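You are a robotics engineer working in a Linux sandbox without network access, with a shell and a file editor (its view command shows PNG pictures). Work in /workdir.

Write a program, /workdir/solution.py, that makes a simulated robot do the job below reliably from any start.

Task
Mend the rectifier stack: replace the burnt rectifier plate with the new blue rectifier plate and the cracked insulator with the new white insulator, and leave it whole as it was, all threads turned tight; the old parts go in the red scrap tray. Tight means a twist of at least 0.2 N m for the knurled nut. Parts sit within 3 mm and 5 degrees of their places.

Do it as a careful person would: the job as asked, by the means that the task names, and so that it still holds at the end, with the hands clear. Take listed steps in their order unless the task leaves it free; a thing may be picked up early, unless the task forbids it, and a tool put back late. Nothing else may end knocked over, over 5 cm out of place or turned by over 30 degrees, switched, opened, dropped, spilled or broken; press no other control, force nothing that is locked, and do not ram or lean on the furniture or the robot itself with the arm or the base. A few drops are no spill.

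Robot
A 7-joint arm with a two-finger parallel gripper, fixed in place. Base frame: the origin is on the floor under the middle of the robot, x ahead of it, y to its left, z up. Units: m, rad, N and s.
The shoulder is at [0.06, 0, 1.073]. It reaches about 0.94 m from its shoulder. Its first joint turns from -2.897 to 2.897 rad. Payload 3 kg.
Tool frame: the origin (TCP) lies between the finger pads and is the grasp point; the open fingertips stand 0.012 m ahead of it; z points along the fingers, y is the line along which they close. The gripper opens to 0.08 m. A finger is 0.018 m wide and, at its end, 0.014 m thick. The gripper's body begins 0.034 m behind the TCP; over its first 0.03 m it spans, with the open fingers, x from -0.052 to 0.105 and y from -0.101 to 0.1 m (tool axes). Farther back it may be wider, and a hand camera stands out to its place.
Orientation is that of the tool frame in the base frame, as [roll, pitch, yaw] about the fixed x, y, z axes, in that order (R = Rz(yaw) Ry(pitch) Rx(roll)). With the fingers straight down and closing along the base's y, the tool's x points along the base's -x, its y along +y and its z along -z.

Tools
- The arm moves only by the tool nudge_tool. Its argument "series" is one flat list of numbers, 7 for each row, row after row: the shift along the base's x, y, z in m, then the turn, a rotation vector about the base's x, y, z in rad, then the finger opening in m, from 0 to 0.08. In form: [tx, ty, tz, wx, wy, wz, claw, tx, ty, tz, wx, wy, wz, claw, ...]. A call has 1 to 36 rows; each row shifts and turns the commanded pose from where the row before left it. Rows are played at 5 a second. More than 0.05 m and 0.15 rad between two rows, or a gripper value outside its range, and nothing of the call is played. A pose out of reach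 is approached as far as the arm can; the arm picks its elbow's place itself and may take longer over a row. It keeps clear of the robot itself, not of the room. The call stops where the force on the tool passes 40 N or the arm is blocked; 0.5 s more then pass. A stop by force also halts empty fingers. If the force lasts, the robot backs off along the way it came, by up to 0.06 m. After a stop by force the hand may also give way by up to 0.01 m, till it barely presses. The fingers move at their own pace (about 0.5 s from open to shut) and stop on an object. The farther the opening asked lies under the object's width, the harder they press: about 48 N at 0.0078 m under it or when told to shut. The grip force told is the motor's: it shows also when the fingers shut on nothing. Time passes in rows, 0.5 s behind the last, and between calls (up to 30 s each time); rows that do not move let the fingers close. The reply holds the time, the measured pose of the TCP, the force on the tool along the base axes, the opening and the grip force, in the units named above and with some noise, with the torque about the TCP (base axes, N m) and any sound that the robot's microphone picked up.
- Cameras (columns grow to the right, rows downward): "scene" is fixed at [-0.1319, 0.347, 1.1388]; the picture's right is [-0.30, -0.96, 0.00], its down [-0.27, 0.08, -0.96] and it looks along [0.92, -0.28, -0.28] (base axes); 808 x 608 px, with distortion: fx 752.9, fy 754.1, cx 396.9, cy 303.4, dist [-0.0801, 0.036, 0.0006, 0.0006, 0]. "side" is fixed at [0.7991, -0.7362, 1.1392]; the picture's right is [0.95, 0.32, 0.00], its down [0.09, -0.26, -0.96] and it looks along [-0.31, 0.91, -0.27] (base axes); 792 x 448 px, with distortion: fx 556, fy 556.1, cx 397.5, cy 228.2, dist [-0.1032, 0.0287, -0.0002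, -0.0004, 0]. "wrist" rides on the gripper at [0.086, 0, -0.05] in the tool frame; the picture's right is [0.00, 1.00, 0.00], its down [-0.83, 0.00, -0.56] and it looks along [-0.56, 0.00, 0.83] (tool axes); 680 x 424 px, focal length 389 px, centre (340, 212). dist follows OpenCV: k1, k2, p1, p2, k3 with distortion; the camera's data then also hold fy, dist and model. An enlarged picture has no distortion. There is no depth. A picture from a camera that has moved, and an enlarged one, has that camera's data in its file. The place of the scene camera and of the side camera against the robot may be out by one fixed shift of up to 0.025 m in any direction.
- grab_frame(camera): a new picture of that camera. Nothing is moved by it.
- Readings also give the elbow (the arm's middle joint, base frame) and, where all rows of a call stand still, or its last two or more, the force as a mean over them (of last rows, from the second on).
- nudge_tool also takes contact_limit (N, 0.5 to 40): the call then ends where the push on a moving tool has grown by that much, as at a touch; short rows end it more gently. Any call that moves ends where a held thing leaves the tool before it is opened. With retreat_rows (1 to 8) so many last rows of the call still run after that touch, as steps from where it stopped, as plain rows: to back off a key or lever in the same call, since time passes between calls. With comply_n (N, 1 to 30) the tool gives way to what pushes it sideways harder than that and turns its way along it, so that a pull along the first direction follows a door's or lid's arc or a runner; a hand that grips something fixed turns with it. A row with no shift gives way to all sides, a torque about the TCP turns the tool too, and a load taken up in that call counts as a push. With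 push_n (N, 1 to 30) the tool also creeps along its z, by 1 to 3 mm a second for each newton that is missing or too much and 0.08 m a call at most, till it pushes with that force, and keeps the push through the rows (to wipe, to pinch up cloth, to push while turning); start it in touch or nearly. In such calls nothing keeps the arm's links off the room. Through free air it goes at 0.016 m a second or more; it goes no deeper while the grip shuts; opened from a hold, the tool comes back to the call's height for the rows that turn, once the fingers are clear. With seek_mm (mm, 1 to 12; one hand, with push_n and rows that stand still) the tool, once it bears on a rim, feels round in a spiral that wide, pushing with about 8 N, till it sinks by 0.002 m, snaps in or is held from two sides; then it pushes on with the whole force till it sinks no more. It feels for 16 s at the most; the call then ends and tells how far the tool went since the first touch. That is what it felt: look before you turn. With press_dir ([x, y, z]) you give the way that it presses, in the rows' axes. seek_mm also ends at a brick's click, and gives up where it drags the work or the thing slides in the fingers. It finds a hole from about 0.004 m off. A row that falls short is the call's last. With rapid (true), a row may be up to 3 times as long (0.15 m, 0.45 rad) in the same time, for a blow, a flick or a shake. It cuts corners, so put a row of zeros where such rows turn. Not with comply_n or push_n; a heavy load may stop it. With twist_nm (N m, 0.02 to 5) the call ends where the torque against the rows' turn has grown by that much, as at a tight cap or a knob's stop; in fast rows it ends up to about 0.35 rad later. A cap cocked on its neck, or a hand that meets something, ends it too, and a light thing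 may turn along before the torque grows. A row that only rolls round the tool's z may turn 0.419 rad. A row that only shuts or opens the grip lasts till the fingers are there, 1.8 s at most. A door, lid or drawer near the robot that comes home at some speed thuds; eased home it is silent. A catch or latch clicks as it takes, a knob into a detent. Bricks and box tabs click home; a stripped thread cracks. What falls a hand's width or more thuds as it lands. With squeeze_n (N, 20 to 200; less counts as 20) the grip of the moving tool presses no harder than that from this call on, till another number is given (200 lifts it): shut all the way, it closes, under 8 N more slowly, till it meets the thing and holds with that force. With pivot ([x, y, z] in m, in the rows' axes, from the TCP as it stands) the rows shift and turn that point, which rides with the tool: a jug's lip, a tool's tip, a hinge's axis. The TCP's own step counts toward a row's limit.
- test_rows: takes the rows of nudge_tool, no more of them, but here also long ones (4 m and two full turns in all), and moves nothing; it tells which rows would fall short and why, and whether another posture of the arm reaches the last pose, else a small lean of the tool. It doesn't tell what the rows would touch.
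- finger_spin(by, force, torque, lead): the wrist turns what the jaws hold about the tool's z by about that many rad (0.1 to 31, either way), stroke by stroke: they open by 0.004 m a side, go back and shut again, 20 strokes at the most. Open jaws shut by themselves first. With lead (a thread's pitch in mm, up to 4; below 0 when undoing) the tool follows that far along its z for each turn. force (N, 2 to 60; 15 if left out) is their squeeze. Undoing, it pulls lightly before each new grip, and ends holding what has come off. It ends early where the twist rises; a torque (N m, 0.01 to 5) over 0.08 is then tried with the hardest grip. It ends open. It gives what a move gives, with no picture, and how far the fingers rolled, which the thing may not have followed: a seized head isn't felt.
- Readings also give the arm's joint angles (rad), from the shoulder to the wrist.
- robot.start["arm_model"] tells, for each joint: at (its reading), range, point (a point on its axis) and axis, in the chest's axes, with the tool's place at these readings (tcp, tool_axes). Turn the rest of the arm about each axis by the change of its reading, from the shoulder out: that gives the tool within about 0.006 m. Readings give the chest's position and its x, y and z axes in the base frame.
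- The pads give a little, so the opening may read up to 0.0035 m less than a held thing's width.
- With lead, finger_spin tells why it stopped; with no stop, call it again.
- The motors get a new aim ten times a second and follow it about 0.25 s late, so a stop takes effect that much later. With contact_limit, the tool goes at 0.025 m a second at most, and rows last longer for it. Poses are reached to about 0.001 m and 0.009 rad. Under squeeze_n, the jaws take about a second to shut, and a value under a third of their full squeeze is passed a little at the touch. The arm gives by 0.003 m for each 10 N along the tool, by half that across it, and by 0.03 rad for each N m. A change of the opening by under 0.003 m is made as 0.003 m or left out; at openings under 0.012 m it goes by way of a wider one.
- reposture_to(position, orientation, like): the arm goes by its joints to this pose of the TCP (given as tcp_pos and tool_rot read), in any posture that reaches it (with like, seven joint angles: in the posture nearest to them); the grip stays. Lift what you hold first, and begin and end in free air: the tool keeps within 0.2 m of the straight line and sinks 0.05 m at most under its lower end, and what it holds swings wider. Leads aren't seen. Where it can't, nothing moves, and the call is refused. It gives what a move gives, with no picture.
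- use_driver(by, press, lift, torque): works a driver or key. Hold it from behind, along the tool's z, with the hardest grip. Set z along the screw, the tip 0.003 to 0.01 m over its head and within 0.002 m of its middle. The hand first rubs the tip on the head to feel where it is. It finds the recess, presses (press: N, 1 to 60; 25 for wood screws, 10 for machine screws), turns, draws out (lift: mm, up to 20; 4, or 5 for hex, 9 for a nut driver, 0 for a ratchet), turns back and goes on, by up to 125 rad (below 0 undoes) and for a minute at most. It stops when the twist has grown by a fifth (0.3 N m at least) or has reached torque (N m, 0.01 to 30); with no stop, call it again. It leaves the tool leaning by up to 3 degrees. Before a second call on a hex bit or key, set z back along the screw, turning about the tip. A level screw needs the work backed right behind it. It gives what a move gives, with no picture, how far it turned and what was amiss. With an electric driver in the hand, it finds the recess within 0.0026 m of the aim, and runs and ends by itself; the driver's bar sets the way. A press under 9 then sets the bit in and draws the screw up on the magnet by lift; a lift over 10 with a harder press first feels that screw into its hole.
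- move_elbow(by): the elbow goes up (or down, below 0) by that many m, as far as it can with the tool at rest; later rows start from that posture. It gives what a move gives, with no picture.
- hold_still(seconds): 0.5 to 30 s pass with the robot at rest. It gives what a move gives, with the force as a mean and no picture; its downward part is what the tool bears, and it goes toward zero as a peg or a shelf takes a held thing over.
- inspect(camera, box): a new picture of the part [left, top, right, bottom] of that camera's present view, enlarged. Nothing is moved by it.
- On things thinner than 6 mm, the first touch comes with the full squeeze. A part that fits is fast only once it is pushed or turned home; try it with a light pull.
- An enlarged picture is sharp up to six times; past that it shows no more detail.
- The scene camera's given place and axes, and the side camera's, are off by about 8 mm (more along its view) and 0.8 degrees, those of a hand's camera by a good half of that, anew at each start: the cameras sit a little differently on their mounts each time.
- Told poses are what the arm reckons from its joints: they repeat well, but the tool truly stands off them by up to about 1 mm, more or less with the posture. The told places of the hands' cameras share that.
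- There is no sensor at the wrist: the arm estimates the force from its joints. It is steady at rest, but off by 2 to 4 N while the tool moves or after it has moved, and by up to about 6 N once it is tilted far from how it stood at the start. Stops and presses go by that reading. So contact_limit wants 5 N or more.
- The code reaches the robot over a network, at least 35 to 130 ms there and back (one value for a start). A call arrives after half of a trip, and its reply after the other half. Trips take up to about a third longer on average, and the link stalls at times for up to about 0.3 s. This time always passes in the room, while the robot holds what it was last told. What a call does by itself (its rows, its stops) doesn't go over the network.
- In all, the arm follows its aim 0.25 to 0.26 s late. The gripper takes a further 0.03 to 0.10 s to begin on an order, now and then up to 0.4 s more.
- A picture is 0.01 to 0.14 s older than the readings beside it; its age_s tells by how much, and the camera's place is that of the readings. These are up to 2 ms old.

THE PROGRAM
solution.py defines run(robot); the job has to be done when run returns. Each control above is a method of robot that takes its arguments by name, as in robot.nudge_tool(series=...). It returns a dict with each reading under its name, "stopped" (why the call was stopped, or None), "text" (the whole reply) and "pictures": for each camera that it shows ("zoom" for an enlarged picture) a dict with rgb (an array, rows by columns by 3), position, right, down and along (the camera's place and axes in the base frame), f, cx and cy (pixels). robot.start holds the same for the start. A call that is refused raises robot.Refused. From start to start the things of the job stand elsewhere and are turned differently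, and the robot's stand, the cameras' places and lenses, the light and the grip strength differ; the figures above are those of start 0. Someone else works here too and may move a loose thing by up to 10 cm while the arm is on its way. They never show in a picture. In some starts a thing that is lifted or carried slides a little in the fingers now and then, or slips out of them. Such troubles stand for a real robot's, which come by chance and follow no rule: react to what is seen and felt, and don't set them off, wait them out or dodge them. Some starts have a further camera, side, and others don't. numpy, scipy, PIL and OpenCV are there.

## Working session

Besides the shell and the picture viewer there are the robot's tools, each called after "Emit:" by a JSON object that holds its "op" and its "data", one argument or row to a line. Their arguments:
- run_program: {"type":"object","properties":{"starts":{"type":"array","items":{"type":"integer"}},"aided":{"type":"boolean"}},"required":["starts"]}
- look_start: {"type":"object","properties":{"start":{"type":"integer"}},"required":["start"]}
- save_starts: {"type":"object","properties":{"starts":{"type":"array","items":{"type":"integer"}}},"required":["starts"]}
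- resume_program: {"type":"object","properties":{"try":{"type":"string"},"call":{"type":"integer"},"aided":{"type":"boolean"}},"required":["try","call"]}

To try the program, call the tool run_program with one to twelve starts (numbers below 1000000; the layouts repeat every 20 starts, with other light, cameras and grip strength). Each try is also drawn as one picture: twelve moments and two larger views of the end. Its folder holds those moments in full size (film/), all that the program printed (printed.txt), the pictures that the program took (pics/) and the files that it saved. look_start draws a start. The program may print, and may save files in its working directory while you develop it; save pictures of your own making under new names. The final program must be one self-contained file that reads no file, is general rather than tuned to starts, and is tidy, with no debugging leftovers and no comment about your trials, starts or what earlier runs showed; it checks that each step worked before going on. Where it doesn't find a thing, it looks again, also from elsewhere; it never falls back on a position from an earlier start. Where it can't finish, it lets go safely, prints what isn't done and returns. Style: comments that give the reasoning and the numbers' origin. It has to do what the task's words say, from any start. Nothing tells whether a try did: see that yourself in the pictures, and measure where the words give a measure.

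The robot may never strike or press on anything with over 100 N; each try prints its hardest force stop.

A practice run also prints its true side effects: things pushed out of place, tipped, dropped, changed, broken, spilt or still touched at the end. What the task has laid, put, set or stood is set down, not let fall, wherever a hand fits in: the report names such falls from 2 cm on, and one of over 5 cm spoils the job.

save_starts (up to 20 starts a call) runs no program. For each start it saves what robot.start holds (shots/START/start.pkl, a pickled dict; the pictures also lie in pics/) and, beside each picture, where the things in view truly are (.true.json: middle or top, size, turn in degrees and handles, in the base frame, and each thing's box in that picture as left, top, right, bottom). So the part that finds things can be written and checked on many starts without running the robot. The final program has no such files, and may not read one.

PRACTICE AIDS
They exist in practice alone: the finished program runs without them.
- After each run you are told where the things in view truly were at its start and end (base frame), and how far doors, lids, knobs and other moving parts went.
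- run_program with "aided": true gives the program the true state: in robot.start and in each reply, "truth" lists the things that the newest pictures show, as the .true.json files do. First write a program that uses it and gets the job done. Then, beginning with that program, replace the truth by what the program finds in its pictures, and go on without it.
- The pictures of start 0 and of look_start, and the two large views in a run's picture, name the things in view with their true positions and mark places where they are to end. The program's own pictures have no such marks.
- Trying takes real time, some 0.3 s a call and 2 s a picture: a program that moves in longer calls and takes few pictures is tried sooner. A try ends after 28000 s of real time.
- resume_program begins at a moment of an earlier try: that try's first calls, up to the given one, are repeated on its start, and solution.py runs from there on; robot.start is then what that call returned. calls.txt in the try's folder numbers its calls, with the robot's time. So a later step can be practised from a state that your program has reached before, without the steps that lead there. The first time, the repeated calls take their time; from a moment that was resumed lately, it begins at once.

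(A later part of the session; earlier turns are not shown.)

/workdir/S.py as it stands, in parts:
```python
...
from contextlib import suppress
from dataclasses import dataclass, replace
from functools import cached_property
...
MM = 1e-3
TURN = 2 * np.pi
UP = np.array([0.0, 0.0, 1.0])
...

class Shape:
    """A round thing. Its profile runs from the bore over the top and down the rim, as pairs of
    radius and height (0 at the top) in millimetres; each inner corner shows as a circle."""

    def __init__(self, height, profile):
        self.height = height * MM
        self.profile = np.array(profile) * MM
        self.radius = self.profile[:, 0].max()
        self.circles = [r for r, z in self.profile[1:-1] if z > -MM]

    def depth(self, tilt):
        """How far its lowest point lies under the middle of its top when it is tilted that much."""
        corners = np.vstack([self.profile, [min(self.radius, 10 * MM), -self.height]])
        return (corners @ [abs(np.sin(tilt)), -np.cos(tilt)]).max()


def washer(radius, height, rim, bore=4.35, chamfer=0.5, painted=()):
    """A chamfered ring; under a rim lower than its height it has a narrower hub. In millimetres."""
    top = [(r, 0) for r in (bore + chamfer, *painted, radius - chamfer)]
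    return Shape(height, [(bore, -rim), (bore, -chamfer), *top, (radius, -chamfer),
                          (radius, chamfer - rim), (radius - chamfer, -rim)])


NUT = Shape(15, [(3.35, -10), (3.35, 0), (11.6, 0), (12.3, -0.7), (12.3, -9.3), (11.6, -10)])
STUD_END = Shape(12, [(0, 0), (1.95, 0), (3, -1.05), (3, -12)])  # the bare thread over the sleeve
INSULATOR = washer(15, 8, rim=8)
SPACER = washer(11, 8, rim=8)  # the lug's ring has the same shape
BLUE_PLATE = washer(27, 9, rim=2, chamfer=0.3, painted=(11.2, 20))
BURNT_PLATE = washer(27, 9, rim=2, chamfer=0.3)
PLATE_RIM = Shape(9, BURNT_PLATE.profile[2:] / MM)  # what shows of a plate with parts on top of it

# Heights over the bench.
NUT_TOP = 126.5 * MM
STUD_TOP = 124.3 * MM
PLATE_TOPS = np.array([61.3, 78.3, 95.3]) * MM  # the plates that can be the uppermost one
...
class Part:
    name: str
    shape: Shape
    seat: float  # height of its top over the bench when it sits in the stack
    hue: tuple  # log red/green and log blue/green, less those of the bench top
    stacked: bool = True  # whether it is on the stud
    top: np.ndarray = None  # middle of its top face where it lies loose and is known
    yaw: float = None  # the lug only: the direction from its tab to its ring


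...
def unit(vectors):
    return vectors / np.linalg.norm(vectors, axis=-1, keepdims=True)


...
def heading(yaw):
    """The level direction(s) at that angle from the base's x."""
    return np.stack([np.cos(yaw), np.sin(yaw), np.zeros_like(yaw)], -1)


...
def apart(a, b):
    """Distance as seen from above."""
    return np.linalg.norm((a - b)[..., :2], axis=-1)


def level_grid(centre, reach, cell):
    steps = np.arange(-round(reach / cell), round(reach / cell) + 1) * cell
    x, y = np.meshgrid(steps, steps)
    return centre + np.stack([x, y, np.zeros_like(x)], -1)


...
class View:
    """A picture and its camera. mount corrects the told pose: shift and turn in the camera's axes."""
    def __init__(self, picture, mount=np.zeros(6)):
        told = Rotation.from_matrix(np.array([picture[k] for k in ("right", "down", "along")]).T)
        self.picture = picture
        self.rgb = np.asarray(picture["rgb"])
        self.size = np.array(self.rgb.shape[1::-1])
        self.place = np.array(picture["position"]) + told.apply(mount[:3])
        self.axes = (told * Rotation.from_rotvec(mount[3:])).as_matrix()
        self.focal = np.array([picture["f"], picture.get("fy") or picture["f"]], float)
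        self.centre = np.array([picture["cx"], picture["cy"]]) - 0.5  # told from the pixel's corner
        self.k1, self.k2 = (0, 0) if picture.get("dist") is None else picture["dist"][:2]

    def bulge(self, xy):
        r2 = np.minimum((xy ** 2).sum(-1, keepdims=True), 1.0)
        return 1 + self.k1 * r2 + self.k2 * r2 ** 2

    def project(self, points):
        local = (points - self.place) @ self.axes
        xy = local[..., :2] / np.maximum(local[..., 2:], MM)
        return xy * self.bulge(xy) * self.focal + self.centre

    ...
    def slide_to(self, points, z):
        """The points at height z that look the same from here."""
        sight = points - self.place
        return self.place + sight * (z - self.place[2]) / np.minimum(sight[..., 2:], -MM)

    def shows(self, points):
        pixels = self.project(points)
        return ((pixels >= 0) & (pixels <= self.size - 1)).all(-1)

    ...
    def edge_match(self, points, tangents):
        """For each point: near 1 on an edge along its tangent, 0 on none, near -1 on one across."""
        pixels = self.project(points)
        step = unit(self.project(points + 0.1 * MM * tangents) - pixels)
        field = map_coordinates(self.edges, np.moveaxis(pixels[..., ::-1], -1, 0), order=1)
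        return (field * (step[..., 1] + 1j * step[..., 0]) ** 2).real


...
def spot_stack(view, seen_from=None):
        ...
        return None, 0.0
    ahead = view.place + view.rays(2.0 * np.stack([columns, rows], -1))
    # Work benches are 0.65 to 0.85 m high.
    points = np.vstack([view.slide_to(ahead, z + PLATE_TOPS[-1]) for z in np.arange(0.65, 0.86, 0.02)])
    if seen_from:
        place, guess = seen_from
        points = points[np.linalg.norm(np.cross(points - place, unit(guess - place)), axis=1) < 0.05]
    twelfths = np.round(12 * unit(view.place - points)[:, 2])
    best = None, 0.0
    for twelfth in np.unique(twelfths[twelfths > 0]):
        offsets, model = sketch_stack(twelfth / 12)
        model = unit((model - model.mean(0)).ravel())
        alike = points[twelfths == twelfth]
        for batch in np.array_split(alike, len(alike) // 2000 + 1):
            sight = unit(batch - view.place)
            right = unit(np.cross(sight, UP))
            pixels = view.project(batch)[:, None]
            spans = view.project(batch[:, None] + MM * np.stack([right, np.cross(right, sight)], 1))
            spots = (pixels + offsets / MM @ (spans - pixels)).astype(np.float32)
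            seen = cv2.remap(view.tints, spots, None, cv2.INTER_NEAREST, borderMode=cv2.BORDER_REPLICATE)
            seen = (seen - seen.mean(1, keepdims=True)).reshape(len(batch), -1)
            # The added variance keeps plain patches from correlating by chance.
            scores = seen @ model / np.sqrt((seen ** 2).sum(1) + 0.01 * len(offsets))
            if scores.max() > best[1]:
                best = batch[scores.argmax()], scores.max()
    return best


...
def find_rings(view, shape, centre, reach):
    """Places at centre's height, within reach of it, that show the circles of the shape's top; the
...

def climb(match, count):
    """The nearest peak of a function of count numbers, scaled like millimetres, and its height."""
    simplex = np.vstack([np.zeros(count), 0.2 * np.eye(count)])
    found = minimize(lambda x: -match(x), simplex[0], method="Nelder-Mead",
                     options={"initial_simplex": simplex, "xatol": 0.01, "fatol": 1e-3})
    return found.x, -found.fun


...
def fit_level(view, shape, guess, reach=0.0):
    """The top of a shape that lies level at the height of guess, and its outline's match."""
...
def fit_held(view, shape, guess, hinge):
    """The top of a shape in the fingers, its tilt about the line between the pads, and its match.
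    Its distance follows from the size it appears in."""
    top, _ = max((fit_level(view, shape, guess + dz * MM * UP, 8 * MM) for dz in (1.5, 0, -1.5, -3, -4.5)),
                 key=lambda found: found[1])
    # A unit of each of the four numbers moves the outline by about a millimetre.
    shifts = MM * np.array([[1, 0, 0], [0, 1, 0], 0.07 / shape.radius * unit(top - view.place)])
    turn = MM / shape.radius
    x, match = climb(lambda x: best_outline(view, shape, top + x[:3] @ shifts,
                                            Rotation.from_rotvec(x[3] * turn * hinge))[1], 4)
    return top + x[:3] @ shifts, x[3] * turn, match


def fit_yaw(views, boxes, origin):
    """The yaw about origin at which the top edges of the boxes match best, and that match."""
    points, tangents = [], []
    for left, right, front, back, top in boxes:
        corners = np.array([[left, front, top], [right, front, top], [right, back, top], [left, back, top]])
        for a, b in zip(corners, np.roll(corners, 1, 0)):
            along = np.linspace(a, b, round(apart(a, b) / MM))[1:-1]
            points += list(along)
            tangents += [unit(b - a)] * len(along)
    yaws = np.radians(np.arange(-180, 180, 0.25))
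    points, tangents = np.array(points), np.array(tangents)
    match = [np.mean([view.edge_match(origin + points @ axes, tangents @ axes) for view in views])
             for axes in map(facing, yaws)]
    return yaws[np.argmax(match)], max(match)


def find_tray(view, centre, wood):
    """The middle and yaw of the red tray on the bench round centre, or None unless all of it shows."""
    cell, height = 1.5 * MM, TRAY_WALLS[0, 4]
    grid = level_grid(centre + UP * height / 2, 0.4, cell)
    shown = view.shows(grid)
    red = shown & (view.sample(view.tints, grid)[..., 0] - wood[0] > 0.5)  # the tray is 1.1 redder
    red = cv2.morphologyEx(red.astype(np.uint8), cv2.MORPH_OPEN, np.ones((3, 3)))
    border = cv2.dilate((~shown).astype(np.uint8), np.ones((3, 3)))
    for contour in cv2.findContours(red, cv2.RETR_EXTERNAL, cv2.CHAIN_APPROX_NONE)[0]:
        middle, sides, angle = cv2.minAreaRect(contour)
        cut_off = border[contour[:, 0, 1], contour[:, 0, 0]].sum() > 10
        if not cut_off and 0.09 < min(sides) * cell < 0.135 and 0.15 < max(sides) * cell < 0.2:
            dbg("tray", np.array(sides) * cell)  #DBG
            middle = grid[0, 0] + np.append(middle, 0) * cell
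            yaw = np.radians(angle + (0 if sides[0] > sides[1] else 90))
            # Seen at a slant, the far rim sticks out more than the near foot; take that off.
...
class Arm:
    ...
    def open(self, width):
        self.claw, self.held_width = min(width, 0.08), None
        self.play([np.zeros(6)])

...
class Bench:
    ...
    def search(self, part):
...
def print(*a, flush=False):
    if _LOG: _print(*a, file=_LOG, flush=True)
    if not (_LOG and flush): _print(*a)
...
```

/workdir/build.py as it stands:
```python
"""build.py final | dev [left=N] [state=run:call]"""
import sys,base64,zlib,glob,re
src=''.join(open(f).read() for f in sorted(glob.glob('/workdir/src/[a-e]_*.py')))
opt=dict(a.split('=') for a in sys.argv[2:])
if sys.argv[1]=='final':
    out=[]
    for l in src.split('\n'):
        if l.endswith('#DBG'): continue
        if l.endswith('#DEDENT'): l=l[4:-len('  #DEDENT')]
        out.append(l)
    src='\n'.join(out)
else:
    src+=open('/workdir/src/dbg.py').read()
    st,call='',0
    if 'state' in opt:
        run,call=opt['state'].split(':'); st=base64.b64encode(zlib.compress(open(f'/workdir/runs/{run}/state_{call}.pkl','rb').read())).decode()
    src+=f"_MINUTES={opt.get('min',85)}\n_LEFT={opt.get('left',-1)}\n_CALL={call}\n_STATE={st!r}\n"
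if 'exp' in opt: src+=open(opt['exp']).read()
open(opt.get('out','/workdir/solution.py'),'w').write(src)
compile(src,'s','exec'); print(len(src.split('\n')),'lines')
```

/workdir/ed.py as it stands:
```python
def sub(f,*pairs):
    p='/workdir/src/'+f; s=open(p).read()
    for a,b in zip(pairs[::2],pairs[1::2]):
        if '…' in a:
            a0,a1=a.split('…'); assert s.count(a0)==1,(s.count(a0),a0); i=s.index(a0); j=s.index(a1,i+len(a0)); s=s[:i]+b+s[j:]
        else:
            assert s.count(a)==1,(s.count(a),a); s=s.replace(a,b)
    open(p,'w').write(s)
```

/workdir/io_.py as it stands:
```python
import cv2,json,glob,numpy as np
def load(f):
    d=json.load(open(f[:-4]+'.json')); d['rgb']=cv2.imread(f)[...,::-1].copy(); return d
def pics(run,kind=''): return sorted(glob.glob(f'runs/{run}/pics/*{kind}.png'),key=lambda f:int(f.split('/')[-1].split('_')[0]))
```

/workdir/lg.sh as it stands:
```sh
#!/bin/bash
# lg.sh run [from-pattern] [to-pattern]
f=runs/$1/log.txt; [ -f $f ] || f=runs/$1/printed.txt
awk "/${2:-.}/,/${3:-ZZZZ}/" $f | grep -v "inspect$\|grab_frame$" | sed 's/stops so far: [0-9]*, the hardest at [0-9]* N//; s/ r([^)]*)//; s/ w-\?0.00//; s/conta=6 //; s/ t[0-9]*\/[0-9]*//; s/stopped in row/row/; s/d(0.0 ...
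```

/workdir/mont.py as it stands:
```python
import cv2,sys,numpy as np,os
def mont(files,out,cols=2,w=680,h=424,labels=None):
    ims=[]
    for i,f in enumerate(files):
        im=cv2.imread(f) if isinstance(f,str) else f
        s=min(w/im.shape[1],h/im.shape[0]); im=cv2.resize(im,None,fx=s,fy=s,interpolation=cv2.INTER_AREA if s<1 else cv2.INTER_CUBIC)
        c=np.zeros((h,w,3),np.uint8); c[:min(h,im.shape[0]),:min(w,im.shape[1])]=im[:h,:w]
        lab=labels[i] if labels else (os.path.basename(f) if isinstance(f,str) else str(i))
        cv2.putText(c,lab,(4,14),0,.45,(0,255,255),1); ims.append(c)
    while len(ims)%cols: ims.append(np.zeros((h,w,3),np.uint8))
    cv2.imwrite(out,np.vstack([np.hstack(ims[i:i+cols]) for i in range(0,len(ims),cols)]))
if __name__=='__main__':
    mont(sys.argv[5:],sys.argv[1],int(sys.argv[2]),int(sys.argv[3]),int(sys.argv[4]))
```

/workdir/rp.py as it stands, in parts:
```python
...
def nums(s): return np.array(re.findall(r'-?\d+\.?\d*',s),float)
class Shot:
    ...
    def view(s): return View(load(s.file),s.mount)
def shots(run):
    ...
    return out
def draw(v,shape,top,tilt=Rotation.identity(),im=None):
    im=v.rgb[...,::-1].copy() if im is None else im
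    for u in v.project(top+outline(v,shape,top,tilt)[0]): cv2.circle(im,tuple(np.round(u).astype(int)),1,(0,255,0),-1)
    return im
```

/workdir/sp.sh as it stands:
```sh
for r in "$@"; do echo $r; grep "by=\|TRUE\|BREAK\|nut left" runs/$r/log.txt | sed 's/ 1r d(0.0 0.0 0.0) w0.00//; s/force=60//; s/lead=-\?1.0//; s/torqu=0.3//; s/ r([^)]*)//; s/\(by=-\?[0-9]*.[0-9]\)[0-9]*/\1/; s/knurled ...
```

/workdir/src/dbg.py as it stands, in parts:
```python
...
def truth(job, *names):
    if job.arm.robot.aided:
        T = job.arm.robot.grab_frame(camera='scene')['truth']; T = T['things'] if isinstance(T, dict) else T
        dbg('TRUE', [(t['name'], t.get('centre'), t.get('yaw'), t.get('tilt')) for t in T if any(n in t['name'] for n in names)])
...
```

```bash
cd /workdir && for r in 103 109; do echo == $r; W=190 ./lg.sh 014_start$r | grep -B5 -A14 "slipped out" ; done; echo == 106;  W=170 ./lg.sh 014_start106 | grep -B20 -A3 "does not sit"; grep -h "hardest" runs/014_start103/log.txt | head -2 | cut -c1-330
```

```text
== 103
>35 1r squee=40 -> (639.7 194.9 876.6) F(-0 1 -0.7) T-0.30 g24.2/42 
>36 4r d(0.0 0.0 19.2) -> (639.4 194.9 896.8) F(-2 -0 -0.6) T-0.31 g24.2/42 
  # park knurled nut [-0.2546 -0.0141 0.0000] 30
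>37 7r d(-189.4 168.8 -1.0) -> (450.1 363.4 895.7) F(0 1 1.5) T-0.29 g24.2/42 
>39 28r d(30.8 -328.8 177.2) w-3.34 -> (464.2 213.2 976.3) F(-1 1 1.3) T-0.09 g9.7/0 heard: thud | row 13: the held thing left the tool
Trying the knurled nut again: it slipped out of the fingers.
>40 1r -> (464.3 213.2 976.5) F(-1 1 1.0) T-0.12 g29.7/0 
>41 1r -> (464.3 213.2 976.5) F(-1 1 1.1) T-0.13 g29.7/0 
>42 16r d(189.9 -5.3 -68.2) w-1.82 -> (655.3 208.2 907.6) F(0 0 0.7) T-0.08 g29.7/0 
  # stack plate [0.38 -0.50 95.30] 0.7270
  # stack tip [0.46 -0.55 124.30] 0.3901
  # on stud knurled nut [-1.25 1.22 -1.00] 0.1245 [-0.1157 0.1561]
>44 8r d(-173.9 -174.2 165.3) -> (480.9 34.0 1073.0) F(1 1 -0.2) T-0.11 g29.7/0 
  # confirm knurled nut [0.4649 0.2241 0.7540] [0.6024 0.5410 0.0000] 0.6957 [0.21 -1.24]
  # grip pose knurled nut 12.00 0.0000 0.0000
>47 7r d(-16.0 190.1 -177.2) -> (464.8 225.2 895.7) F(-2 1 1.1) T-0.14 g36.6/0 
>48 3r d(0.1 -1.1 -96.2) -> (465.0 223.3 799.1) F(-2 -0 1.5) T-0.30 g36.6/0 
  # confirm knurled nut [0.4646 0.2234 0.7540] [-0.2223 -0.6758 0.0000] 0.6805 [0.1751 -1.0382]
>50 1r d(-0.4 0.1 -29.6) -> (464.2 223.3 770.0) F(-0 0 1.0) T-0.20 g36.6/0 
>51 3r d(0.3 0.1 -11.5) -> (464.4 223.8 758.9) F(0 0 0.8) T-0.01 g36.6/0 
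== 109
>501 1r d(-0.1 -0.4 -29.6) -> (644.3 40.7 770.4) F(-0 1 1.9) T-0.07 g37.7/0 
>502 3r d(0.2 -0.7 -11.5) -> (644.6 39.8 759.0) F(0 1 -0.2) T0.02 g37.7/0 
>503 3r d(-0.0 -0.0 -4.1) -> (644.3 39.6 754.7) F(2 0 0.1) T-0.04 g37.7/0 
>504 1r squee=40 -> (644.3 39.7 754.7) F(1 0 0.0) T-0.03 g23.9/41 
>505 4r d(0.0 0.0 141.5) -> (644.3 39.2 896.8) F(0 2 1.4) T-0.14 g9.5/0 heard: thud | row 4: the held thing left the tool
Trying the knurled nut again: it slipped out of the fingers.
>506 1r -> (644.5 39.2 897.0) F(0 2 1.5) T-0.10 g29.5/0 
>507 1r -> (644.5 39.2 897.0) F(0 2 1.4) T-0.10 g29.5/0 
>508 5r d(114.2 133.8 11.7) -> (758.5 174.0 907.5) F(0 0 0.2) T0.02 g29.5/0 
  # stack plate [0.13 -0.15 95.30] 0.6946
  # stack tip [-0.07 -0.21 124.30] 0.5844
  # on stud knurled nut [-0.5481 0.4218 -0.2500] 0.0773 [-0.1544 0.2223]
>510 8r d(-172.3 -175.1 165.5) -> (586.1 -2.1 1074.3) F(1 1 1.4) T-0.11 g29.5/0 
  # confirm knurled nut [0.6330 0.0770 0.7544] [-0.34 -1.23 0.00] 0.4246 [0.2009 -1.1541]
  # grip pose knurled nut 12.00 0.0000 0.0000
>513 6r d(46.9 79.1 -178.1) -> (633.3 77.0 895.7) F(2 2 0.2) T-0.11 g36.5/0 
>514 3r d(-0.3 -0.0 -95.8) -> (632.5 77.0 799.6) F(-1 2 -0.5) T0.06 g36.5/0 
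  # confirm knurled nut [0.6309 0.0749 0.7544] [-2.13 -2.04 0.00] 0.3791 [0.2010 -1.1109]
>516 1r d(-1.6 -2.1 -29.7) -> (631.3 75.1 770.5) F(0 2 -0.4) T-0.03 g36.5/0 
>517 3r d(-0.3 -0.1 -11.6) -> (631.1 75.0 758.7) F(1 -0 1.3) T0.07 g36.5/0 
== 106
>247 4r d(0.1 -0.3 -5.0) -> (814.2 225.7 881.7) F(1 -1 0.6) T0.13 g20.3/36 
>248 3r d(0.0 -0.4 -4.4) -> (814.2 224.9 877.2) F(0 -0 0.6) T0.18 g20.3/37 
>249 3r d(0.0 0.2 -4.4) -> (814.5 225.7 871.9) F(1 0 0.5) T0.20 g20.3/37 
>250 3r d(-0.2 -0.4 -3.4) -> (814.0 225.9 870.3) F(2 2 1.5) T0.24 g20.3/36 
>251 2r d(0.1 -0.5 -1.8) -> (814.4 225.8 868.6) F(2 2 1.5) T0.16 g20.3/36 
>252 1r d(-0.1 -0.5 0.0) -> (814.3 225.8 868.5) F(5 3 1.2) T0.15 g20.3/36 
>253 1r d(0.6 0.6 0.0) -> (814.5 225.7 868.1) F(2 2 1.3) T0.14 g20.3/37 
>254 1r d(-0.2 -0.4 0.0) -> (814.5 225.7 868.1) F(2 2 1.0) T0.13 g20.3/37 
>255 4r d(0.0 0.0 -5.1) -> (814.7 225.3 863.6) F(1 2 1.4) T0.15 g20.3/37 
>256 4r d(0.0 0.0 -10.6) -> (814.7 225.3 863.5) F(2 1 0.2) T0.05 g20.3/36 row 3: TOUCH
>257 8r d(0.0 0.0 -10.5) -> (814.6 225.4 863.7) F(3 2 0.3) T-0.01 g20.3/36 row 4: TOUCH
>258 12r d(0.0 0.0 -16.7) -> (814.5 225.4 863.8) F(3 2 0.6) T-0.01 g20.3/36 row 5: TOUCH
>259 12r d(0.0 0.0 -16.8) -> (814.5 225.4 863.8) F(3 2 0.3) T0.01 g20.3/37 row 5: TOUCH
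>260 1r -> (814.1 223.9 863.3) F(2 -0 -0.1) T0.01 g27.3/0 
>261 7r d(0.0 0.0 32.3) -> (813.8 223.7 895.5) F(2 -0 -1.0) T-0.04 g27.3/0 
>262 1r d(7.6 16.0 12.6) -> (821.7 239.5 908.0) F(2 -1 -0.3) T0.04 g27.3/0 
  # stack plate [-0.25 0.05 95.30] 0.6509
  # stack tip [-0.15 -0.06 124.30] 0.3483
  # on stud red terminal lug [0.26 -0.33 10.50] 0.4016 [0.0277 -0.5909]
  # lug yaw 40.75 0.4973
Trying the red terminal lug again: it does not sit in its place.
>264 1r -> (821.6 239.7 908.2) F(1 -0 -0.2) T0.02 g32.4/0 
>265 3r d(0.0 0.0 -12.6) -> (821.9 239.9 895.4) F(1 0 0.2) T0.16 g32.4/0 
>266 1r d(-0.7 -0.1 12.7) -> (821.1 239.8 908.2) F(0 -0 -0.1) T0.11 g32.4/0 
>61 t258/932 7r d(0.0 0.0 -10.4) w0.00 conta=6 -> (550.8 133.3 754.9) r(-0.002 0.002 -2.357) F(-1 1 2.3) T-0.14 g23.2/42 stops so far: 1, the hardest at 40 N | stopped in row 6: the force on the tool passed its limit at 40 N (the readings are from after the stop)
>62 t259/934 4r d(0.0 0.0 -4.8) w0.00 conta=6 -> (550.6 133.3 755.3) r(-0.002 0.002 -2.357) F(-0 1 1.2) T0.14 g23.2/42 stops so far: 1, the hardest at 40 N | stopped in row 3: TOUCH
```

```bash
cd /workdir && for d in runs/0*; do f=$d/log.txt; [ -f $f ] || f=$d/printed.txt; grep -h -B1 "^Trying.*slipped\|^Trying.*shifted" $f | sed 's/ r([^)]*)//; s/ t[0-9]*\/[0-9]*//; s/ F(.*) T[-0-9.]*//' | cut -c1-150 | grep -v "^--" | paste - - | sed "s|^|${d#runs/} |" | head -3; done; grep -h "=== call" runs/0*/log.txt | wc -l
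cat > t18.py <<'EOF'
from rp import *
ims=[];lab=[]
for r,cs in (('014_start103',[38]),('014_start109',[512,515]),('014_start106',[263])):
    for s in shots(r):
        if s.call in cs: ims.append(s.file); lab.append(r+' %d'%s.call)
mont(ims,'v/a.png',2,560,350,lab)
EOF
python t18.py
```

```text
010_start1 >651 12r d(0.0 0.0 -0.8) w-4.80 -> (474.3 633.5 866.5) g8.9/0 stopped in row 11: the held thing left the tool	Trying the knurled nut again: it slipped out of the fingers.
010_start7 >268 4r d(0.0 0.0 138.4) w0.00 -> (810.2 24.3 891.6) g8.8/0 stopped in row 4: the held thing left the tool	Trying the red terminal lug again: it slipped out of the fingers.
013_start0 >36 27r d(-79.1 -70.8 -0.9) w-3.16 -> (647.0 66.0 890.4) g10.1/0 heard: thud | stopped in row 23: the held thing left the tool	Trying the knurled nut again: it slipped out of the fingers.
013_start18   # in hand knurled nut [-0.18 -1.69 0.00] 0.1054 [-0.37 -0.31 -5.37] tilt -0.6805 0.6867	Trying the knurled nut again: it has shifted in the fingers.
013_start7 >171 4r d(0.0 0.0 136.1) w0.00 -> (723.7 -8.6 876.5) g9.0/0 stopped in row 4: the held thing left the tool	Trying the knurled nut again: it slipped out of the fingers.
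013_start7   # in hand knurled nut [-0.4136 0.2453 0.0000] 0.2700 [-0.60 4.35 0.35] tilt -0.3446 0.3540	Trying the knurled nut again: it has shifted in the fingers.
014_start103 >39 28r d(30.8 -328.8 177.2) w-3.34 -> (464.2 213.2 976.3) g9.7/0 heard: thud | stopped in row 13: the held thing left the tool	Trying the knurled nut again: it slipped out of the fingers.
014_start106   # in hand red terminal lug [-0.64 -1.63 0.00] 0.2652 [-0.51 1.49 -2.85] tilt -14.60 0.4979	Trying the red terminal lug again: it has shifted in the fingers.
014_start109   # in hand knurled nut [-0.6227 -0.4359 0.0000] 0.1333 [-0.55 -1.25 0.75] tilt -1.51 0.1451	Trying the knurled nut again: it has shifted in the fingers.
014_start109   # in hand knurled nut [-0.66 -1.82 0.00] 0.1456 [-0.78 1.10 -1.67] tilt -0.1268 0.1531	Trying the knurled nut again: it has shifted in the fingers.
014_start109   # in hand knurled nut [-0.39 -1.45 0.00] 0.1253 [-0.43 1.36 -1.66] tilt 0.4331 0.1549	Trying the knurled nut again: it has shifted in the fingers.
014_start119   # in hand knurled nut [-0.94 -5.09 0.00] 0.2894 [-0.52 1.34 -4.06] tilt -0.6193 0.6942	Trying the knurled nut again: it has shifted in the fingers.
152
```

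View /workdir/v/a.png

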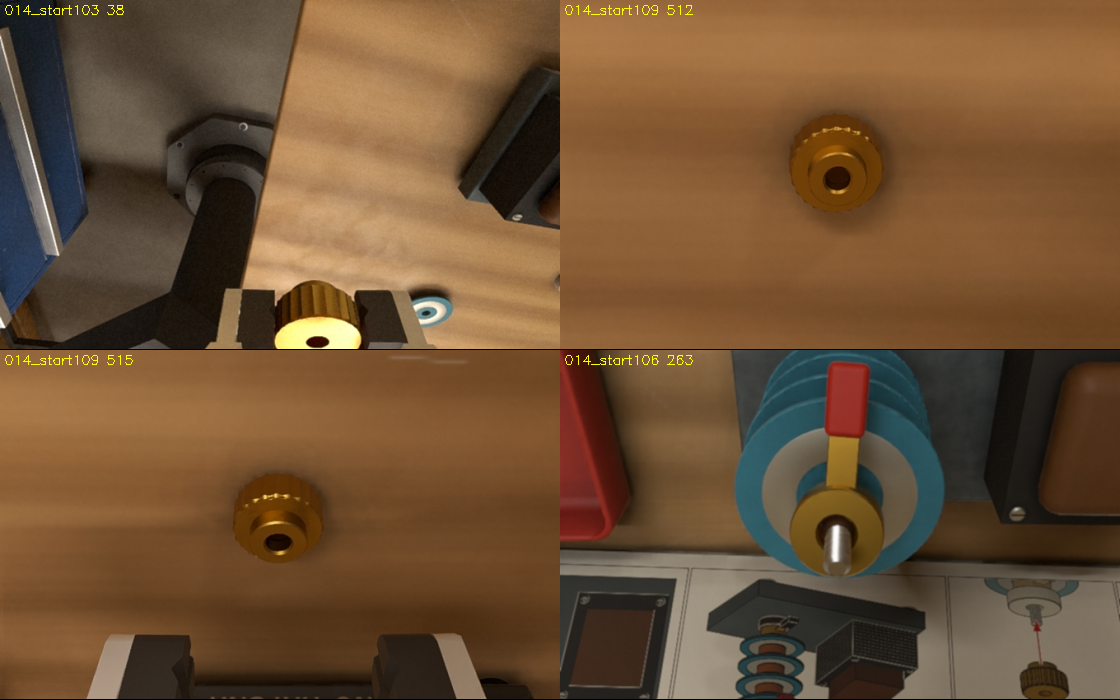

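```bash
cd /workdir && for r in 101 103 106 119; do echo == $r; awk '/nut left/,/not_in/' runs/014_start$r/log.txt | grep "by=\|nut left\|TRUE\|on stud" | sed "s/ t[0-9]*\/[0-9]* 1r d([^)]*) w0.00//; s/ r([^)]*)//; s/the twist at the wrist//; s/ stops so far[^|]*|//; s/\[red terminal lug \[[^]]*\]/lug/" | awk '/TRUE/{print p $0; p=""; next} {if(p)print p; p=$0} END{print p}' | cut -c1-250 | sed 1,3d; done
```

```text
== 101
>320 by=12.6 -> (466.1 638.7 865.0) F(-0 1 0.9) T0.13 g38.3/0 fingers rolled: 11.938 | strokes: 7 | stopped:  rose to the torque asked for  # TRUE [lug -89.00 0] [knurled nut [0.4660 0.6390 0.8590] 161.00 0]]
>322 by=2.2 -> (466.1 638.7 865.0) F(-1 1 0.7) T0.08 g36.3/0 fingers rolled: 0.017 | strokes: 2 | stopped:  rose to the torque asked for  # TRUE [lug -88.00 0] [knurled nut [0.4660 0.6390 0.8590] 158.00 0]]
  # on stud knurled nut [-0.3675 0.0212 0.0000] 0.6690 [0.1486 -0.9365]
== 103
>319 by=12.6 -> (640.0 192.9 868.3) F(-0 1 1.7) T-0.08 g36.1/0 fingers rolled: 12.566 | strokes: 6  # TRUE [lug -136.00 0] [knurled nut [0.6400 0.1930 0.8590] 44.00 0]]
>321 by=2.1 -> (640.1 193.0 868.3) F(0 1 0.8) T-0.32 g36.1/0 fingers rolled: 0.017 | strokes: 2 | stopped:  rose to the torque asked for  # TRUE [lug -136.00 0] [knurled nut [0.6400 0.1930 0.8590] 33.00 0]]
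>323 by=2.1 -> (640.2 193.0 868.4) F(-1 1 0.3) T-0.12 g36.1/0 fingers rolled: 0.035 | strokes: 2 | stopped:  rose to the torque asked for  # TRUE [lug -136.00 0] [knurled nut [0.6400 0.1930 0.8590] 30.00 0]]
  # on stud knurled nut [-0.3458 0.3219 -0.2500] 0.6520 [0.1423 -0.9384]
== 106
>372 by=12.6 -> (813.8 224.4 867.0) F(0 -1 -1.8) T0.07 g36.3/0 fingers rolled: 12.566 | strokes: 6  # TRUE [lug -136.00 0] [knurled nut [0.8140 0.2240 0.8590] 151.00 0]]
>374 by=2.1 -> (814.2 224.0 867.0) F(-2 -1 -2.1) T0.03 g36.3/0 fingers rolled: 0.035 | strokes: 2 | stopped:  rose to the torque asked for  # TRUE [lug -136.00 0] [knurled nut [0.8140 0.2240 0.8590] 138.00 0]]
>376 by=2.1 -> (814.2 224.0 866.9) F(-2 -1 -1.9) T0.05 g36.3/0 fingers rolled: 0.017 | strokes: 2 | stopped:  rose to the torque asked for  # TRUE [lug -136.00 0] [knurled nut [0.8140 0.2240 0.8590] 133.00 0]]
  # on stud knurled nut [-0.0430 0.1410 -0.7500] 0.6412 [0.1535 -0.9807]
== 119
>331 by=12.6 -> (780.9 193.2 867.6) F(-0 0 1.1) T-0.06 g36.0/0 fingers rolled: 12.566 | strokes: 6  # TRUE [lug -135.00 0] [knurled nut [0.7810 0.1920 0.8590] 153.00 0]]
>333 by=2.1 -> (781.6 192.6 867.5) F(0 1 0.6) T0.05 g36.0/0 fingers rolled: 0.035 | strokes: 2 | stopped:  rose to the torque asked for  # TRUE [lug -135.00 0] [knurled nut [0.7810 0.1920 0.8590] 141.00 0]]
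>335 by=2.1 -> (781.5 192.5 867.5) F(-0 1 0.4) T0.09 g36.0/0 fingers rolled: 0.035 | strokes: 2 | stopped:  rose to the torque asked for  # TRUE [lug -135.00 0] [knurled nut [0.7810 0.1920 0.8590] 136.00 0]]
  # on stud knurled nut [0.0987 -0.0766 0.2500] 0.6811 [0.1359 -0.8895]
```

```bash
cd /workdir && python - <<'EOF'
from ed import sub
sub('a_head.py',
'''class Shape:…# Heights over the bench.''',
'''class Shape:
    """A round thing. Its profile runs from the bore over the top, down the rim and back underneath,
    as pairs of radius and height (0 at the top) in millimetres; each inner corner shows as a circle."""

    def __init__(self, *profile):
        self.profile = np.array(profile) * MM
        radii, heights = self.profile.T
        self.radius, self.height = radii.max(), -heights.min()
        self.rim = -heights[radii > self.radius - MM].min()  # the height of its widest stretch
        self.hub = radii[heights < -self.rim].max(initial=0.0)  # the radius of what is under that
        self.circles = [r for r, z in self.profile[1:-1] if z > -MM]

    def depth(self, tilt):
        """How far its lowest point lies under the middle of its top when it is tilted that much."""
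        return (self.profile @ [abs(np.sin(tilt)), -np.cos(tilt)]).max()


def disc(radius, height, chamfer, painted=(), bore=4.35):
    """The profile of a chamfered ring as far as the foot of its rim."""
    top = [(r, 0) for r in (bore + chamfer, *painted, radius - chamfer)]
    return [(bore, -height), (bore, -chamfer), *top, (radius, -chamfer), (radius, chamfer - height),
            (radius - chamfer, -height)]


NUT = Shape((3.35, -10), (3.35, 0), (11.6, 0), (12.3, -0.7), (12.3, -9.3), (11.6, -10),
            (7.5, -10), (7.5, -14.5), (7, -15), (3.85, -15), (3.35, -14.5))
STUD_END = Shape((0, 0), (1.95, 0), (3, -1.05), (3, -12))  # the bare thread over the sleeve
INSULATOR = Shape(*disc(15, 8, 0.5))
SPACER = Shape(*disc(11, 8, 0.5))  # the lug's ring has the same shape
BLUE_PLATE = Shape(*disc(27, 2, 0.3, painted=(11.2, 20)), (11, -2), (11, -9), (4.35, -9), (4.35, -8))
BURNT_PLATE = Shape(*disc(27, 2, 0.3), *BLUE_PLATE.profile[-4:] / MM)
PLATE_RIM = Shape(*disc(27, 2, 0.3)[2:])  # what shows of a plate with parts on top of it

''',
'''    yaw: float = None  # the lug only: the direction from its tab to its ring
''','''    axis: tuple = (0, 0, 1)  # the way that face is turned
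    yaw: float = None  # the lug only: the direction from its tab to its ring

    @property
    def fallen(self):
        return self.axis[2] < 1

    def tilt(self, yaw):
        """How far it is tipped over towards yaw."""
        return np.arctan2(heading(yaw) @ self.axis, self.axis[2])
''',
"from dataclasses import dataclass, replace","from dataclasses import dataclass")
sub('b_vision.py',
'''        self.picture = picture
''','''        self.picture, self.mount = picture, mount
''',
'''    def bulge(self, xy):''','''    def shrunk(self, factor):
        scaled = {key: self.picture[key] * factor for key in ("f", "fy", "cx", "cy") if self.picture.get(key)}
        rgb = cv2.resize(self.rgb, None, fx=factor, fy=factor, interpolation=cv2.INTER_AREA)
        return View({**self.picture, **scaled, "rgb": rgb}, self.mount)

    def bulge(self, xy):''',
'''        """For each point: near 1 on an edge along its tangent, 0 on none, near -1 on one across."""
''','''        """For each point: near 1 on an edge along its tangent, near -1 on one across, and 0 where
        there is none or the picture has ended."""
''',
'''def outline(view, shape, top, tilt=Rotation.identity()):…def climb(''',
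'''def outline(view, shape, top, axis=UP):
    """The shape's circles where the camera can see them: offsets from top, tangents and weights.
    A silhouette counts twice as much as a crease between two faces that both show."""
    turn = Rotation.from_euler("ZY", [np.arctan2(axis[1], axis[0]), np.arccos(axis[2])]).as_matrix()
    out = heading(np.arange(64) * TURN / 64)
    radii, heights = shape.profile.T[..., None, None]
    offsets = radii[1:-1] * out + heights[1:-1] * UP
    normals = np.diff(radii, axis=0) * UP - np.diff(heights, axis=0) * out
    sight = unit((view.place - top) @ turn - offsets)
    faces = sum((n * sight).sum(-1) > 0 for n in (normals[:-1], normals[1:]))
    offsets, sight, faces = (each[faces > 0] for each in (offsets, sight, faces))
    # A point is hidden if its line of sight cuts one of the body's slices, which are 1 mm apart.
    depths = np.arange(MM, shape.height - MM / 2, MM)[:, None]
    ways = -(depths + offsets[:, 2]) / sight[:, 2]
    inside = apart(offsets + ways[..., None] * sight, 0) < np.where(depths < shape.rim, shape.radius, shape.hub)
    seen = ~(inside & (ways > 0)).any(0)
    tangents = unit(np.cross(UP, offsets[seen]))
    weights = np.linalg.norm(np.cross(tangents, sight[seen]), axis=1) / faces[seen]
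    return offsets[seen] @ turn.T, tangents @ turn.T, weights


def best_outline(view, shape, tops, axis=UP):
    """The one of these nearby places where the shape's outline lies best on edges, and its match.
    Up to half of the outline may lie outside the picture without lowering that."""
    tops = np.reshape(tops, (-1, 3))
    offsets, tangents, weights = outline(view, shape, tops.mean(0), axis)
    shown = max(weights @ view.shows(tops.mean(0) + offsets), weights.sum() / 2)
    match = view.edge_match(tops[:, None] + offsets, tangents) @ weights / shown
    return tops[match.argmax()], match.max()


''',
'''    x, match = climb(lambda x: best_outline(view, shape, top + x[:3] @ shifts,…def fit_yaw''',
'''    x, match = climb(lambda x: best_outline(view, shape, top + x[:3] @ shifts,
                                            unit(UP + x[3] * turn * np.cross(hinge, UP)))[1], 4)
    return top + x[:3] @ shifts, np.arctan(x[3] * turn), match


def fit_fallen(view, shape, guess, ground, axes=None):
    """The top, axis and match of a shape that rests on the ground at any tilt, near the line of sight
    to guess. It starts from the given axes, or from all round in steps of 15 degrees."""
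    if axes is None:
        axes = [np.sin(tilt) * heading(yaw) + np.cos(tilt) * UP
                for tilt in np.radians(range(0, 181 if shape.hub else 91, 15))
                for yaw in np.linspace(0, TURN, round(23 * np.sin(tilt)) + 1, endpoint=False)]

    def match(picture, places, axis):
        half = axis * shape.height / 2
        middles = view.slide_to(places, ground + shape.depth(np.arccos(axis[2])) - half[2])
        top, score = best_outline(picture, shape, middles + half, axis)
        return top - half, axis, score

    def refine(picture, middle, axis):
        tips = MM / shape.radius * np.linalg.svd([axis])[2][1:]  # two ways across the axis

        def moved(x):
            return match(picture, middle + MM * np.append(x[:2], 0), unit(axis + x[2:] @ tips))
        return moved(climb(lambda x: moved(x)[2], 4)[0])

    # At half a millimetre a pixel, the edges are as wide as the steps of the first search.
    coarse = view.shrunk(min(np.linalg.norm(guess - view.place) / view.focal[0] / (0.5 * MM), 1))
    starts = sorted((match(coarse, level_grid(guess, 14 * MM, 1.4 * MM), np.array(axis)) for axis in axes),
                    key=lambda found: -found[2])
    middle, axis, score = max((refine(view, *refine(coarse, *start[:2])[:2]) for start in starts[:8]),
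                              key=lambda found: found[2])
    return middle + axis * shape.height / 2, axis, score


''')
EOF
sed -i 's/def draw(v,shape,top,tilt=Rotation.identity()/def draw(v,shape,top,tilt=UP/' rp.py
python build.py dev out=S.py && cat > t19.py <<'EOF'
from rp import *
import time
ims=[];lab=[]
for r,lo,hi in (('014_start109',495,530),('013_start7',172,200)):
    for s in shots(r):
        if lo<=s.call<=hi and 'confirm knu' in s.notes:
            v=s.view; g=nums(re.search(r'nut \[([^\]]*)\]',s.notes)[1]); t0=time.time()
            top,m=fit_level(v,NUT,g,.02); t,ax,mm=fit_fallen(v,NUT,g-7.5*MM*UP,s.stud[2])
            print(r,s.call,'%.2f'%m,'fallen',t*1e3,ax,'%.2f'%mm,'%.1fs'%(time.time()-t0))
            if ax[2]<0 and len(ims)<4:
                im=draw(v,NUT,t,ax); c=v.project(t-ax*.0075).astype(int); ims.append(im[max(c[1]-85,0):c[1]+85,c[0]-85:c[0]+85]); lab.append(str(s.call))
mont(ims,'v/a.png',4,340,340,lab)
EOF
python t19.py
```

```text
1392 lines
014_start109 497 0.66 fallen [644.39  39.95 754.41] [-0. -0.  1.] 0.67 6.7s
014_start109 500 0.69 fallen [644.48  39.69 754.5 ] [-0.01 -0.01  1.  ] 0.69 5.7s
014_start109 512 0.42 fallen [633.55  77.63 755.53] [0.11 0.18 0.98] 0.54 5.8s
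014_start109 515 0.39 fallen [634.78  79.11 739.84] [ 0.02  0.03 -1.  ] 0.59 5.7s
013_start7 178 0.52 fallen [745.87  24.95 740.07] [ 0.03  0.02 -1.  ] 0.60 6.0s
013_start7 181 0.41 fallen [745.77  25.41 740.01] [-0.02  0.02 -1.  ] 0.62 5.6s
013_start7 185 0.39 fallen [745.87  24.34 755.82] [-0.09  0.19  0.98] 0.54 5.9s
013_start7 188 0.45 fallen [745.39  25.88 740.14] [-0.04  0.01 -1.  ] 0.62 5.7s
```

View /workdir/v/a.png

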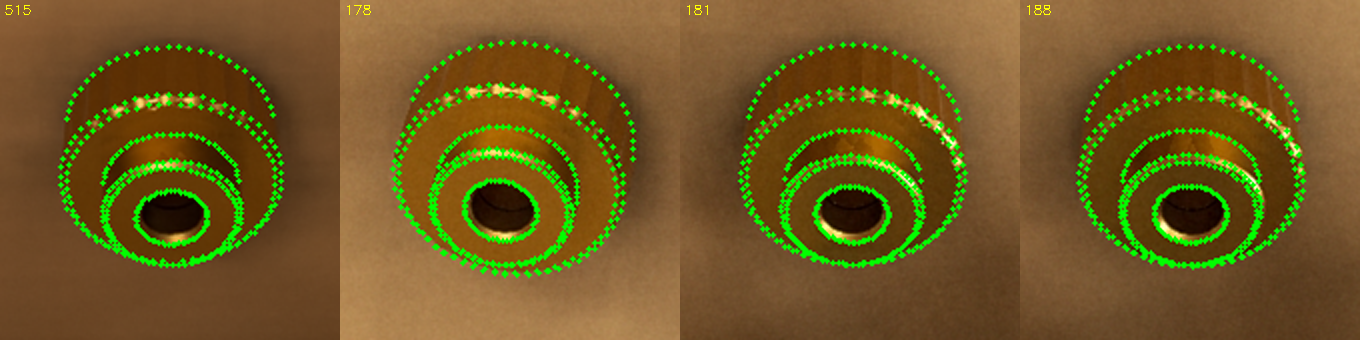

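```bash
cd /workdir && python - <<'EOF'
from ed import sub
sub('b_vision.py',
'''def fit_fallen(view, shape, guess, ground, axes=None):…def fit_yaw''',
'''def fit_fallen(view, shape, guess, ground):
    """The top, axis and match of a shape that lies on the ground at any tilt, near the line of sight
    to guess. By itself a part rests flat, on its side or (the nut) on the edges of rim and hub, so
    other tilts have to match better."""
    rests = np.radians([0, 50, 90, 180])

    def match(picture, places, axis):
        half, tilt = axis * shape.height / 2, np.arccos(axis[2])
        top, score = best_outline(picture, shape, view.slide_to(places, ground + shape.depth(tilt) - half[2]) + half, axis)
        return top - half, axis, score - min(0.6 * abs(rests - tilt).min(), 0.1)

    def refine(picture, middle, axis):
        tips = MM / shape.radius * np.linalg.svd([axis])[2][1:]  # two ways across the axis

        def moved(x):
            return match(picture, middle + MM * np.append(x[:2], 0), unit(axis + x[2:] @ tips))
        return moved(climb(lambda x: moved(x)[2], 4)[0])

    # At half a millimetre a pixel, the edges are as wide as the steps of the first search.
    coarse = view.shrunk(min(np.linalg.norm(guess - view.place) / view.focal[0] / (0.5 * MM), 1))
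    places, fits = level_grid(guess, 14 * MM, 1.4 * MM), []
    for tilt in np.radians(range(0, 181 if shape.hub else 91, 15)):
        yaws = np.linspace(0, TURN, round(23 * np.sin(tilt)) + 1, endpoint=False)
        fit = best(match(coarse, places, axis) for axis in np.sin(tilt) * heading(yaws) + np.cos(tilt) * UP)
        fits.append(refine(view, *refine(coarse, *fit[:2])[:2]))
    middle, axis, score = best(fits)
    return middle + axis * shape.height / 2, axis, score


''',
'''def climb(match, count):''','''def best(fits):
    """Of results that end in their match, the one that matches best."""
    return max(fits, key=lambda fit: fit[-1])


def climb(match, count):''',
'''def fit_level(view, shape, guess, reach=0.0):…    # A unit of each''',
'''def fit_level(view, shape, guess, reach=0.0, axis=UP):
    """The top of a shape that lies at the height of guess, and its outline's match."""
    rings = find_rings(view, shape, guess, reach)[:2] if reach else []
    top, _ = best(best_outline(view, shape, level_grid(start, 1.2 * MM, 0.2 * MM), axis) for start in (guess, *rings))
    shift, match = climb(lambda x: best_outline(view, shape, top + MM * np.append(x, 0), axis)[1], 2)
    return top + MM * np.append(shift, 0), match


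def fit_held(view, shape, guess, hinge):
    """The top of a shape in the fingers, its tilt about the line between the pads, and its match.
    Its distance follows from the size it appears in."""
    top, _ = best(fit_level(view, shape, guess - slide * MM * UP, 8 * MM) for slide in np.arange(-1.5, 7, 1.5))
''',
'''    best = None, 0.0
''','''    found = [(None, 0.0)]
''',
'''            if scores.max() > best[1]:
                best = batch[scores.argmax()], scores.max()
    return best
''','''            found.append((batch[scores.argmax()], scores.max()))
    return best(found)
''')
EOF
python build.py dev out=S.py && python t19.py && cat > t20.py <<'EOF'
from rp import *
D=[]
for r,lo,hi in (('014_start109',510,530),('013_start7',172,200)):
    for s in shots(r):
        if lo<=s.call<=hi and 'confirm knu' in s.notes:
            v=s.view; g=nums(re.search(r'nut \[([^\]]*)\]',s.notes)[1]); t,ax,mm=fit_fallen(v,NUT,g-7.5*MM*UP,s.stud[2]); D.append((v,t))
def sc(h=7.5,c=.5,b=3.35,bc=.5):
    N=Shape((3.35, -10), (3.35, 0), (11.6, 0), (12.3, -0.7), (12.3, -9.3), (11.6, -10),(h, -10), (h, c-15), (h-c, -15), (b+bc, -15), (b, bc-15),(b,-10))
    return np.array([fit_level(v,N,t,axis=-UP)[1] for v,t in D])
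for k,vals in dict(h=(7.2,7.4,7.6,7.8),c=(.3,.7),b=(3.1,3.6),bc=(.2,.35,.7)).items():
    for x in vals: m=sc(**{k:x}); print(k,x,m,'%.3f'%m.mean())
EOF
python t20.py
```

```text
1393 lines
014_start109 497 0.66 fallen [644.43  39.99 754.43] [-0.  0.  1.] 0.67 6.8s
014_start109 500 0.69 fallen [644.54  39.7  754.44] [-0. -0.  1.] 0.69 6.0s
014_start109 512 0.42 fallen [634.38  78.67 739.43] [-0.  0. -1.] 0.55 6.6s
014_start109 515 0.39 fallen [634.71  78.92 739.54] [ 0.01  0.01 -1.  ] 0.58 6.0s
013_start7 178 0.52 fallen [745.68  24.83 739.76] [ 0.01 -0.   -1.  ] 0.60 6.3s
013_start7 181 0.41 fallen [745.86  25.37 739.9 ] [-0.01  0.01 -1.  ] 0.61 6.1s
013_start7 185 0.39 fallen [745.52  25.74 739.78] [-0.01  0.   -1.  ] 0.50 6.1s
013_start7 188 0.45 fallen [745.5   26.06 740.04] [-0.02  0.02 -1.  ] 0.60 5.9s
h 7.2 [0.57 0.57 0.59 0.59 0.51 0.59] 0.570
h 7.4 [0.59 0.61 0.63 0.62 0.54 0.61] 0.600
h 7.6 [0.6  0.62 0.64 0.66 0.55 0.65] 0.617
h 7.8 [0.59 0.62 0.63 0.66 0.54 0.66] 0.616
c 0.3 [0.59 0.61 0.63 0.63 0.55 0.63] 0.607
c 0.7 [0.59 0.61 0.63 0.63 0.53 0.61] 0.599
b 3.1 [0.6  0.6  0.62 0.62 0.55 0.6 ] 0.598
b 3.6 [0.6  0.61 0.64 0.62 0.55 0.63] 0.608
bc 0.2 [0.61 0.58 0.63 0.6  0.56 0.61] 0.597
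bc 0.35 [0.59 0.6  0.63 0.62 0.55 0.6 ] 0.599
bc 0.7 [0.61 0.63 0.65 0.65 0.56 0.65] 0.624
```

```bash
cd /workdir && python - <<'EOF'
import json
for r in (101,103,104,119):
    last=None
    for l in open(f'runs/014_start{r}/truth.jsonl'):
        n,T=json.loads(l); T=T['things'] if isinstance(T,dict) else T
        for t in T:
            if t['name']=='scrap' and t['top']!=last: last=t['top']; print(r,n,last)
EOF
W=150 ./lg.sh 014_start101 "tray place burnt" "confirm burnt"; grep "tray" runs/014_start101/log.txt | head -8
```

```text
101 1 [0.61, 0.62, 0.744]
101 63 [0.616, 0.621, 0.744]
101 138 [0.617, 0.623, 0.744]
103 1 [0.728, 0.078, 0.744]
103 82 [0.731, 0.077, 0.744]
103 152 [0.732, 0.077, 0.744]
104 1 [0.799, 0.148, 0.744]
104 64 [0.8, 0.149, 0.744]
104 138 [0.801, 0.149, 0.744]
119 1 [0.87, 0.078, 0.744]
119 133 [0.872, 0.078, 0.744]
  # tray place burnt plate 6.23 [5.00 20.00 4.00] 1.83 0.4575
>131 9r d(157.6 -1.3 0.0) w1.05 -> (618.3 642.1 896.3) F(-2 1 1.9) T0.03 g51.5/39 
>132 3r d(0.2 -1.6 -100.9) -> (618.2 640.2 795.2) F(-1 1 0.4) T0.02 g51.5/39 
>133 6r d(0.2 0.2 -28.8) -> (618.8 639.9 765.9) F(-1 0 1.6) T0.16 g51.5/39 
>134 7r d(0.0 0.0 -10.5) -> (619.9 640.0 760.4) F(-2 0 1.0) T-0.02 g51.5/39 row 7: TOUCH
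>135 4r d(0.0 0.0 -5.0) -> (619.0 640.7 760.4) F(1 1 0.8) T-0.04 g51.5/40 row 4: TOUCH
>136 1r -> (618.7 639.6 760.5) F(-0 0 0.5) T0.03 g59.4/0 
>137 7r d(0.0 0.0 135.4) -> (619.0 639.4 894.8) F(-1 0 0.2) T0.07 g59.4/0 
  # confirm burnt plate [0.6219 0.6410 0.7521] [-0.4799 -0.2990 0.0000] 0.6651 [-0.0024 0.1702]
  # tray [0.1755 0.1065]
  # tray at [0.6127 0.6207 0.7391] 90.00
  # tray [0.1755 0.1065]
  # tray at [0.6128 0.6204 0.7391] 90.00
  # tray place cracked insulator 24.18 [-5.00 -50.00 4.00] 0.0000 0.0000
  # tray [0.1755 0.1065]
  # tray at [0.6174 0.6213 0.7391] 90.00
  # tray place burnt plate 6.23 [5.00 20.00 4.00] 1.83 0.4575
```

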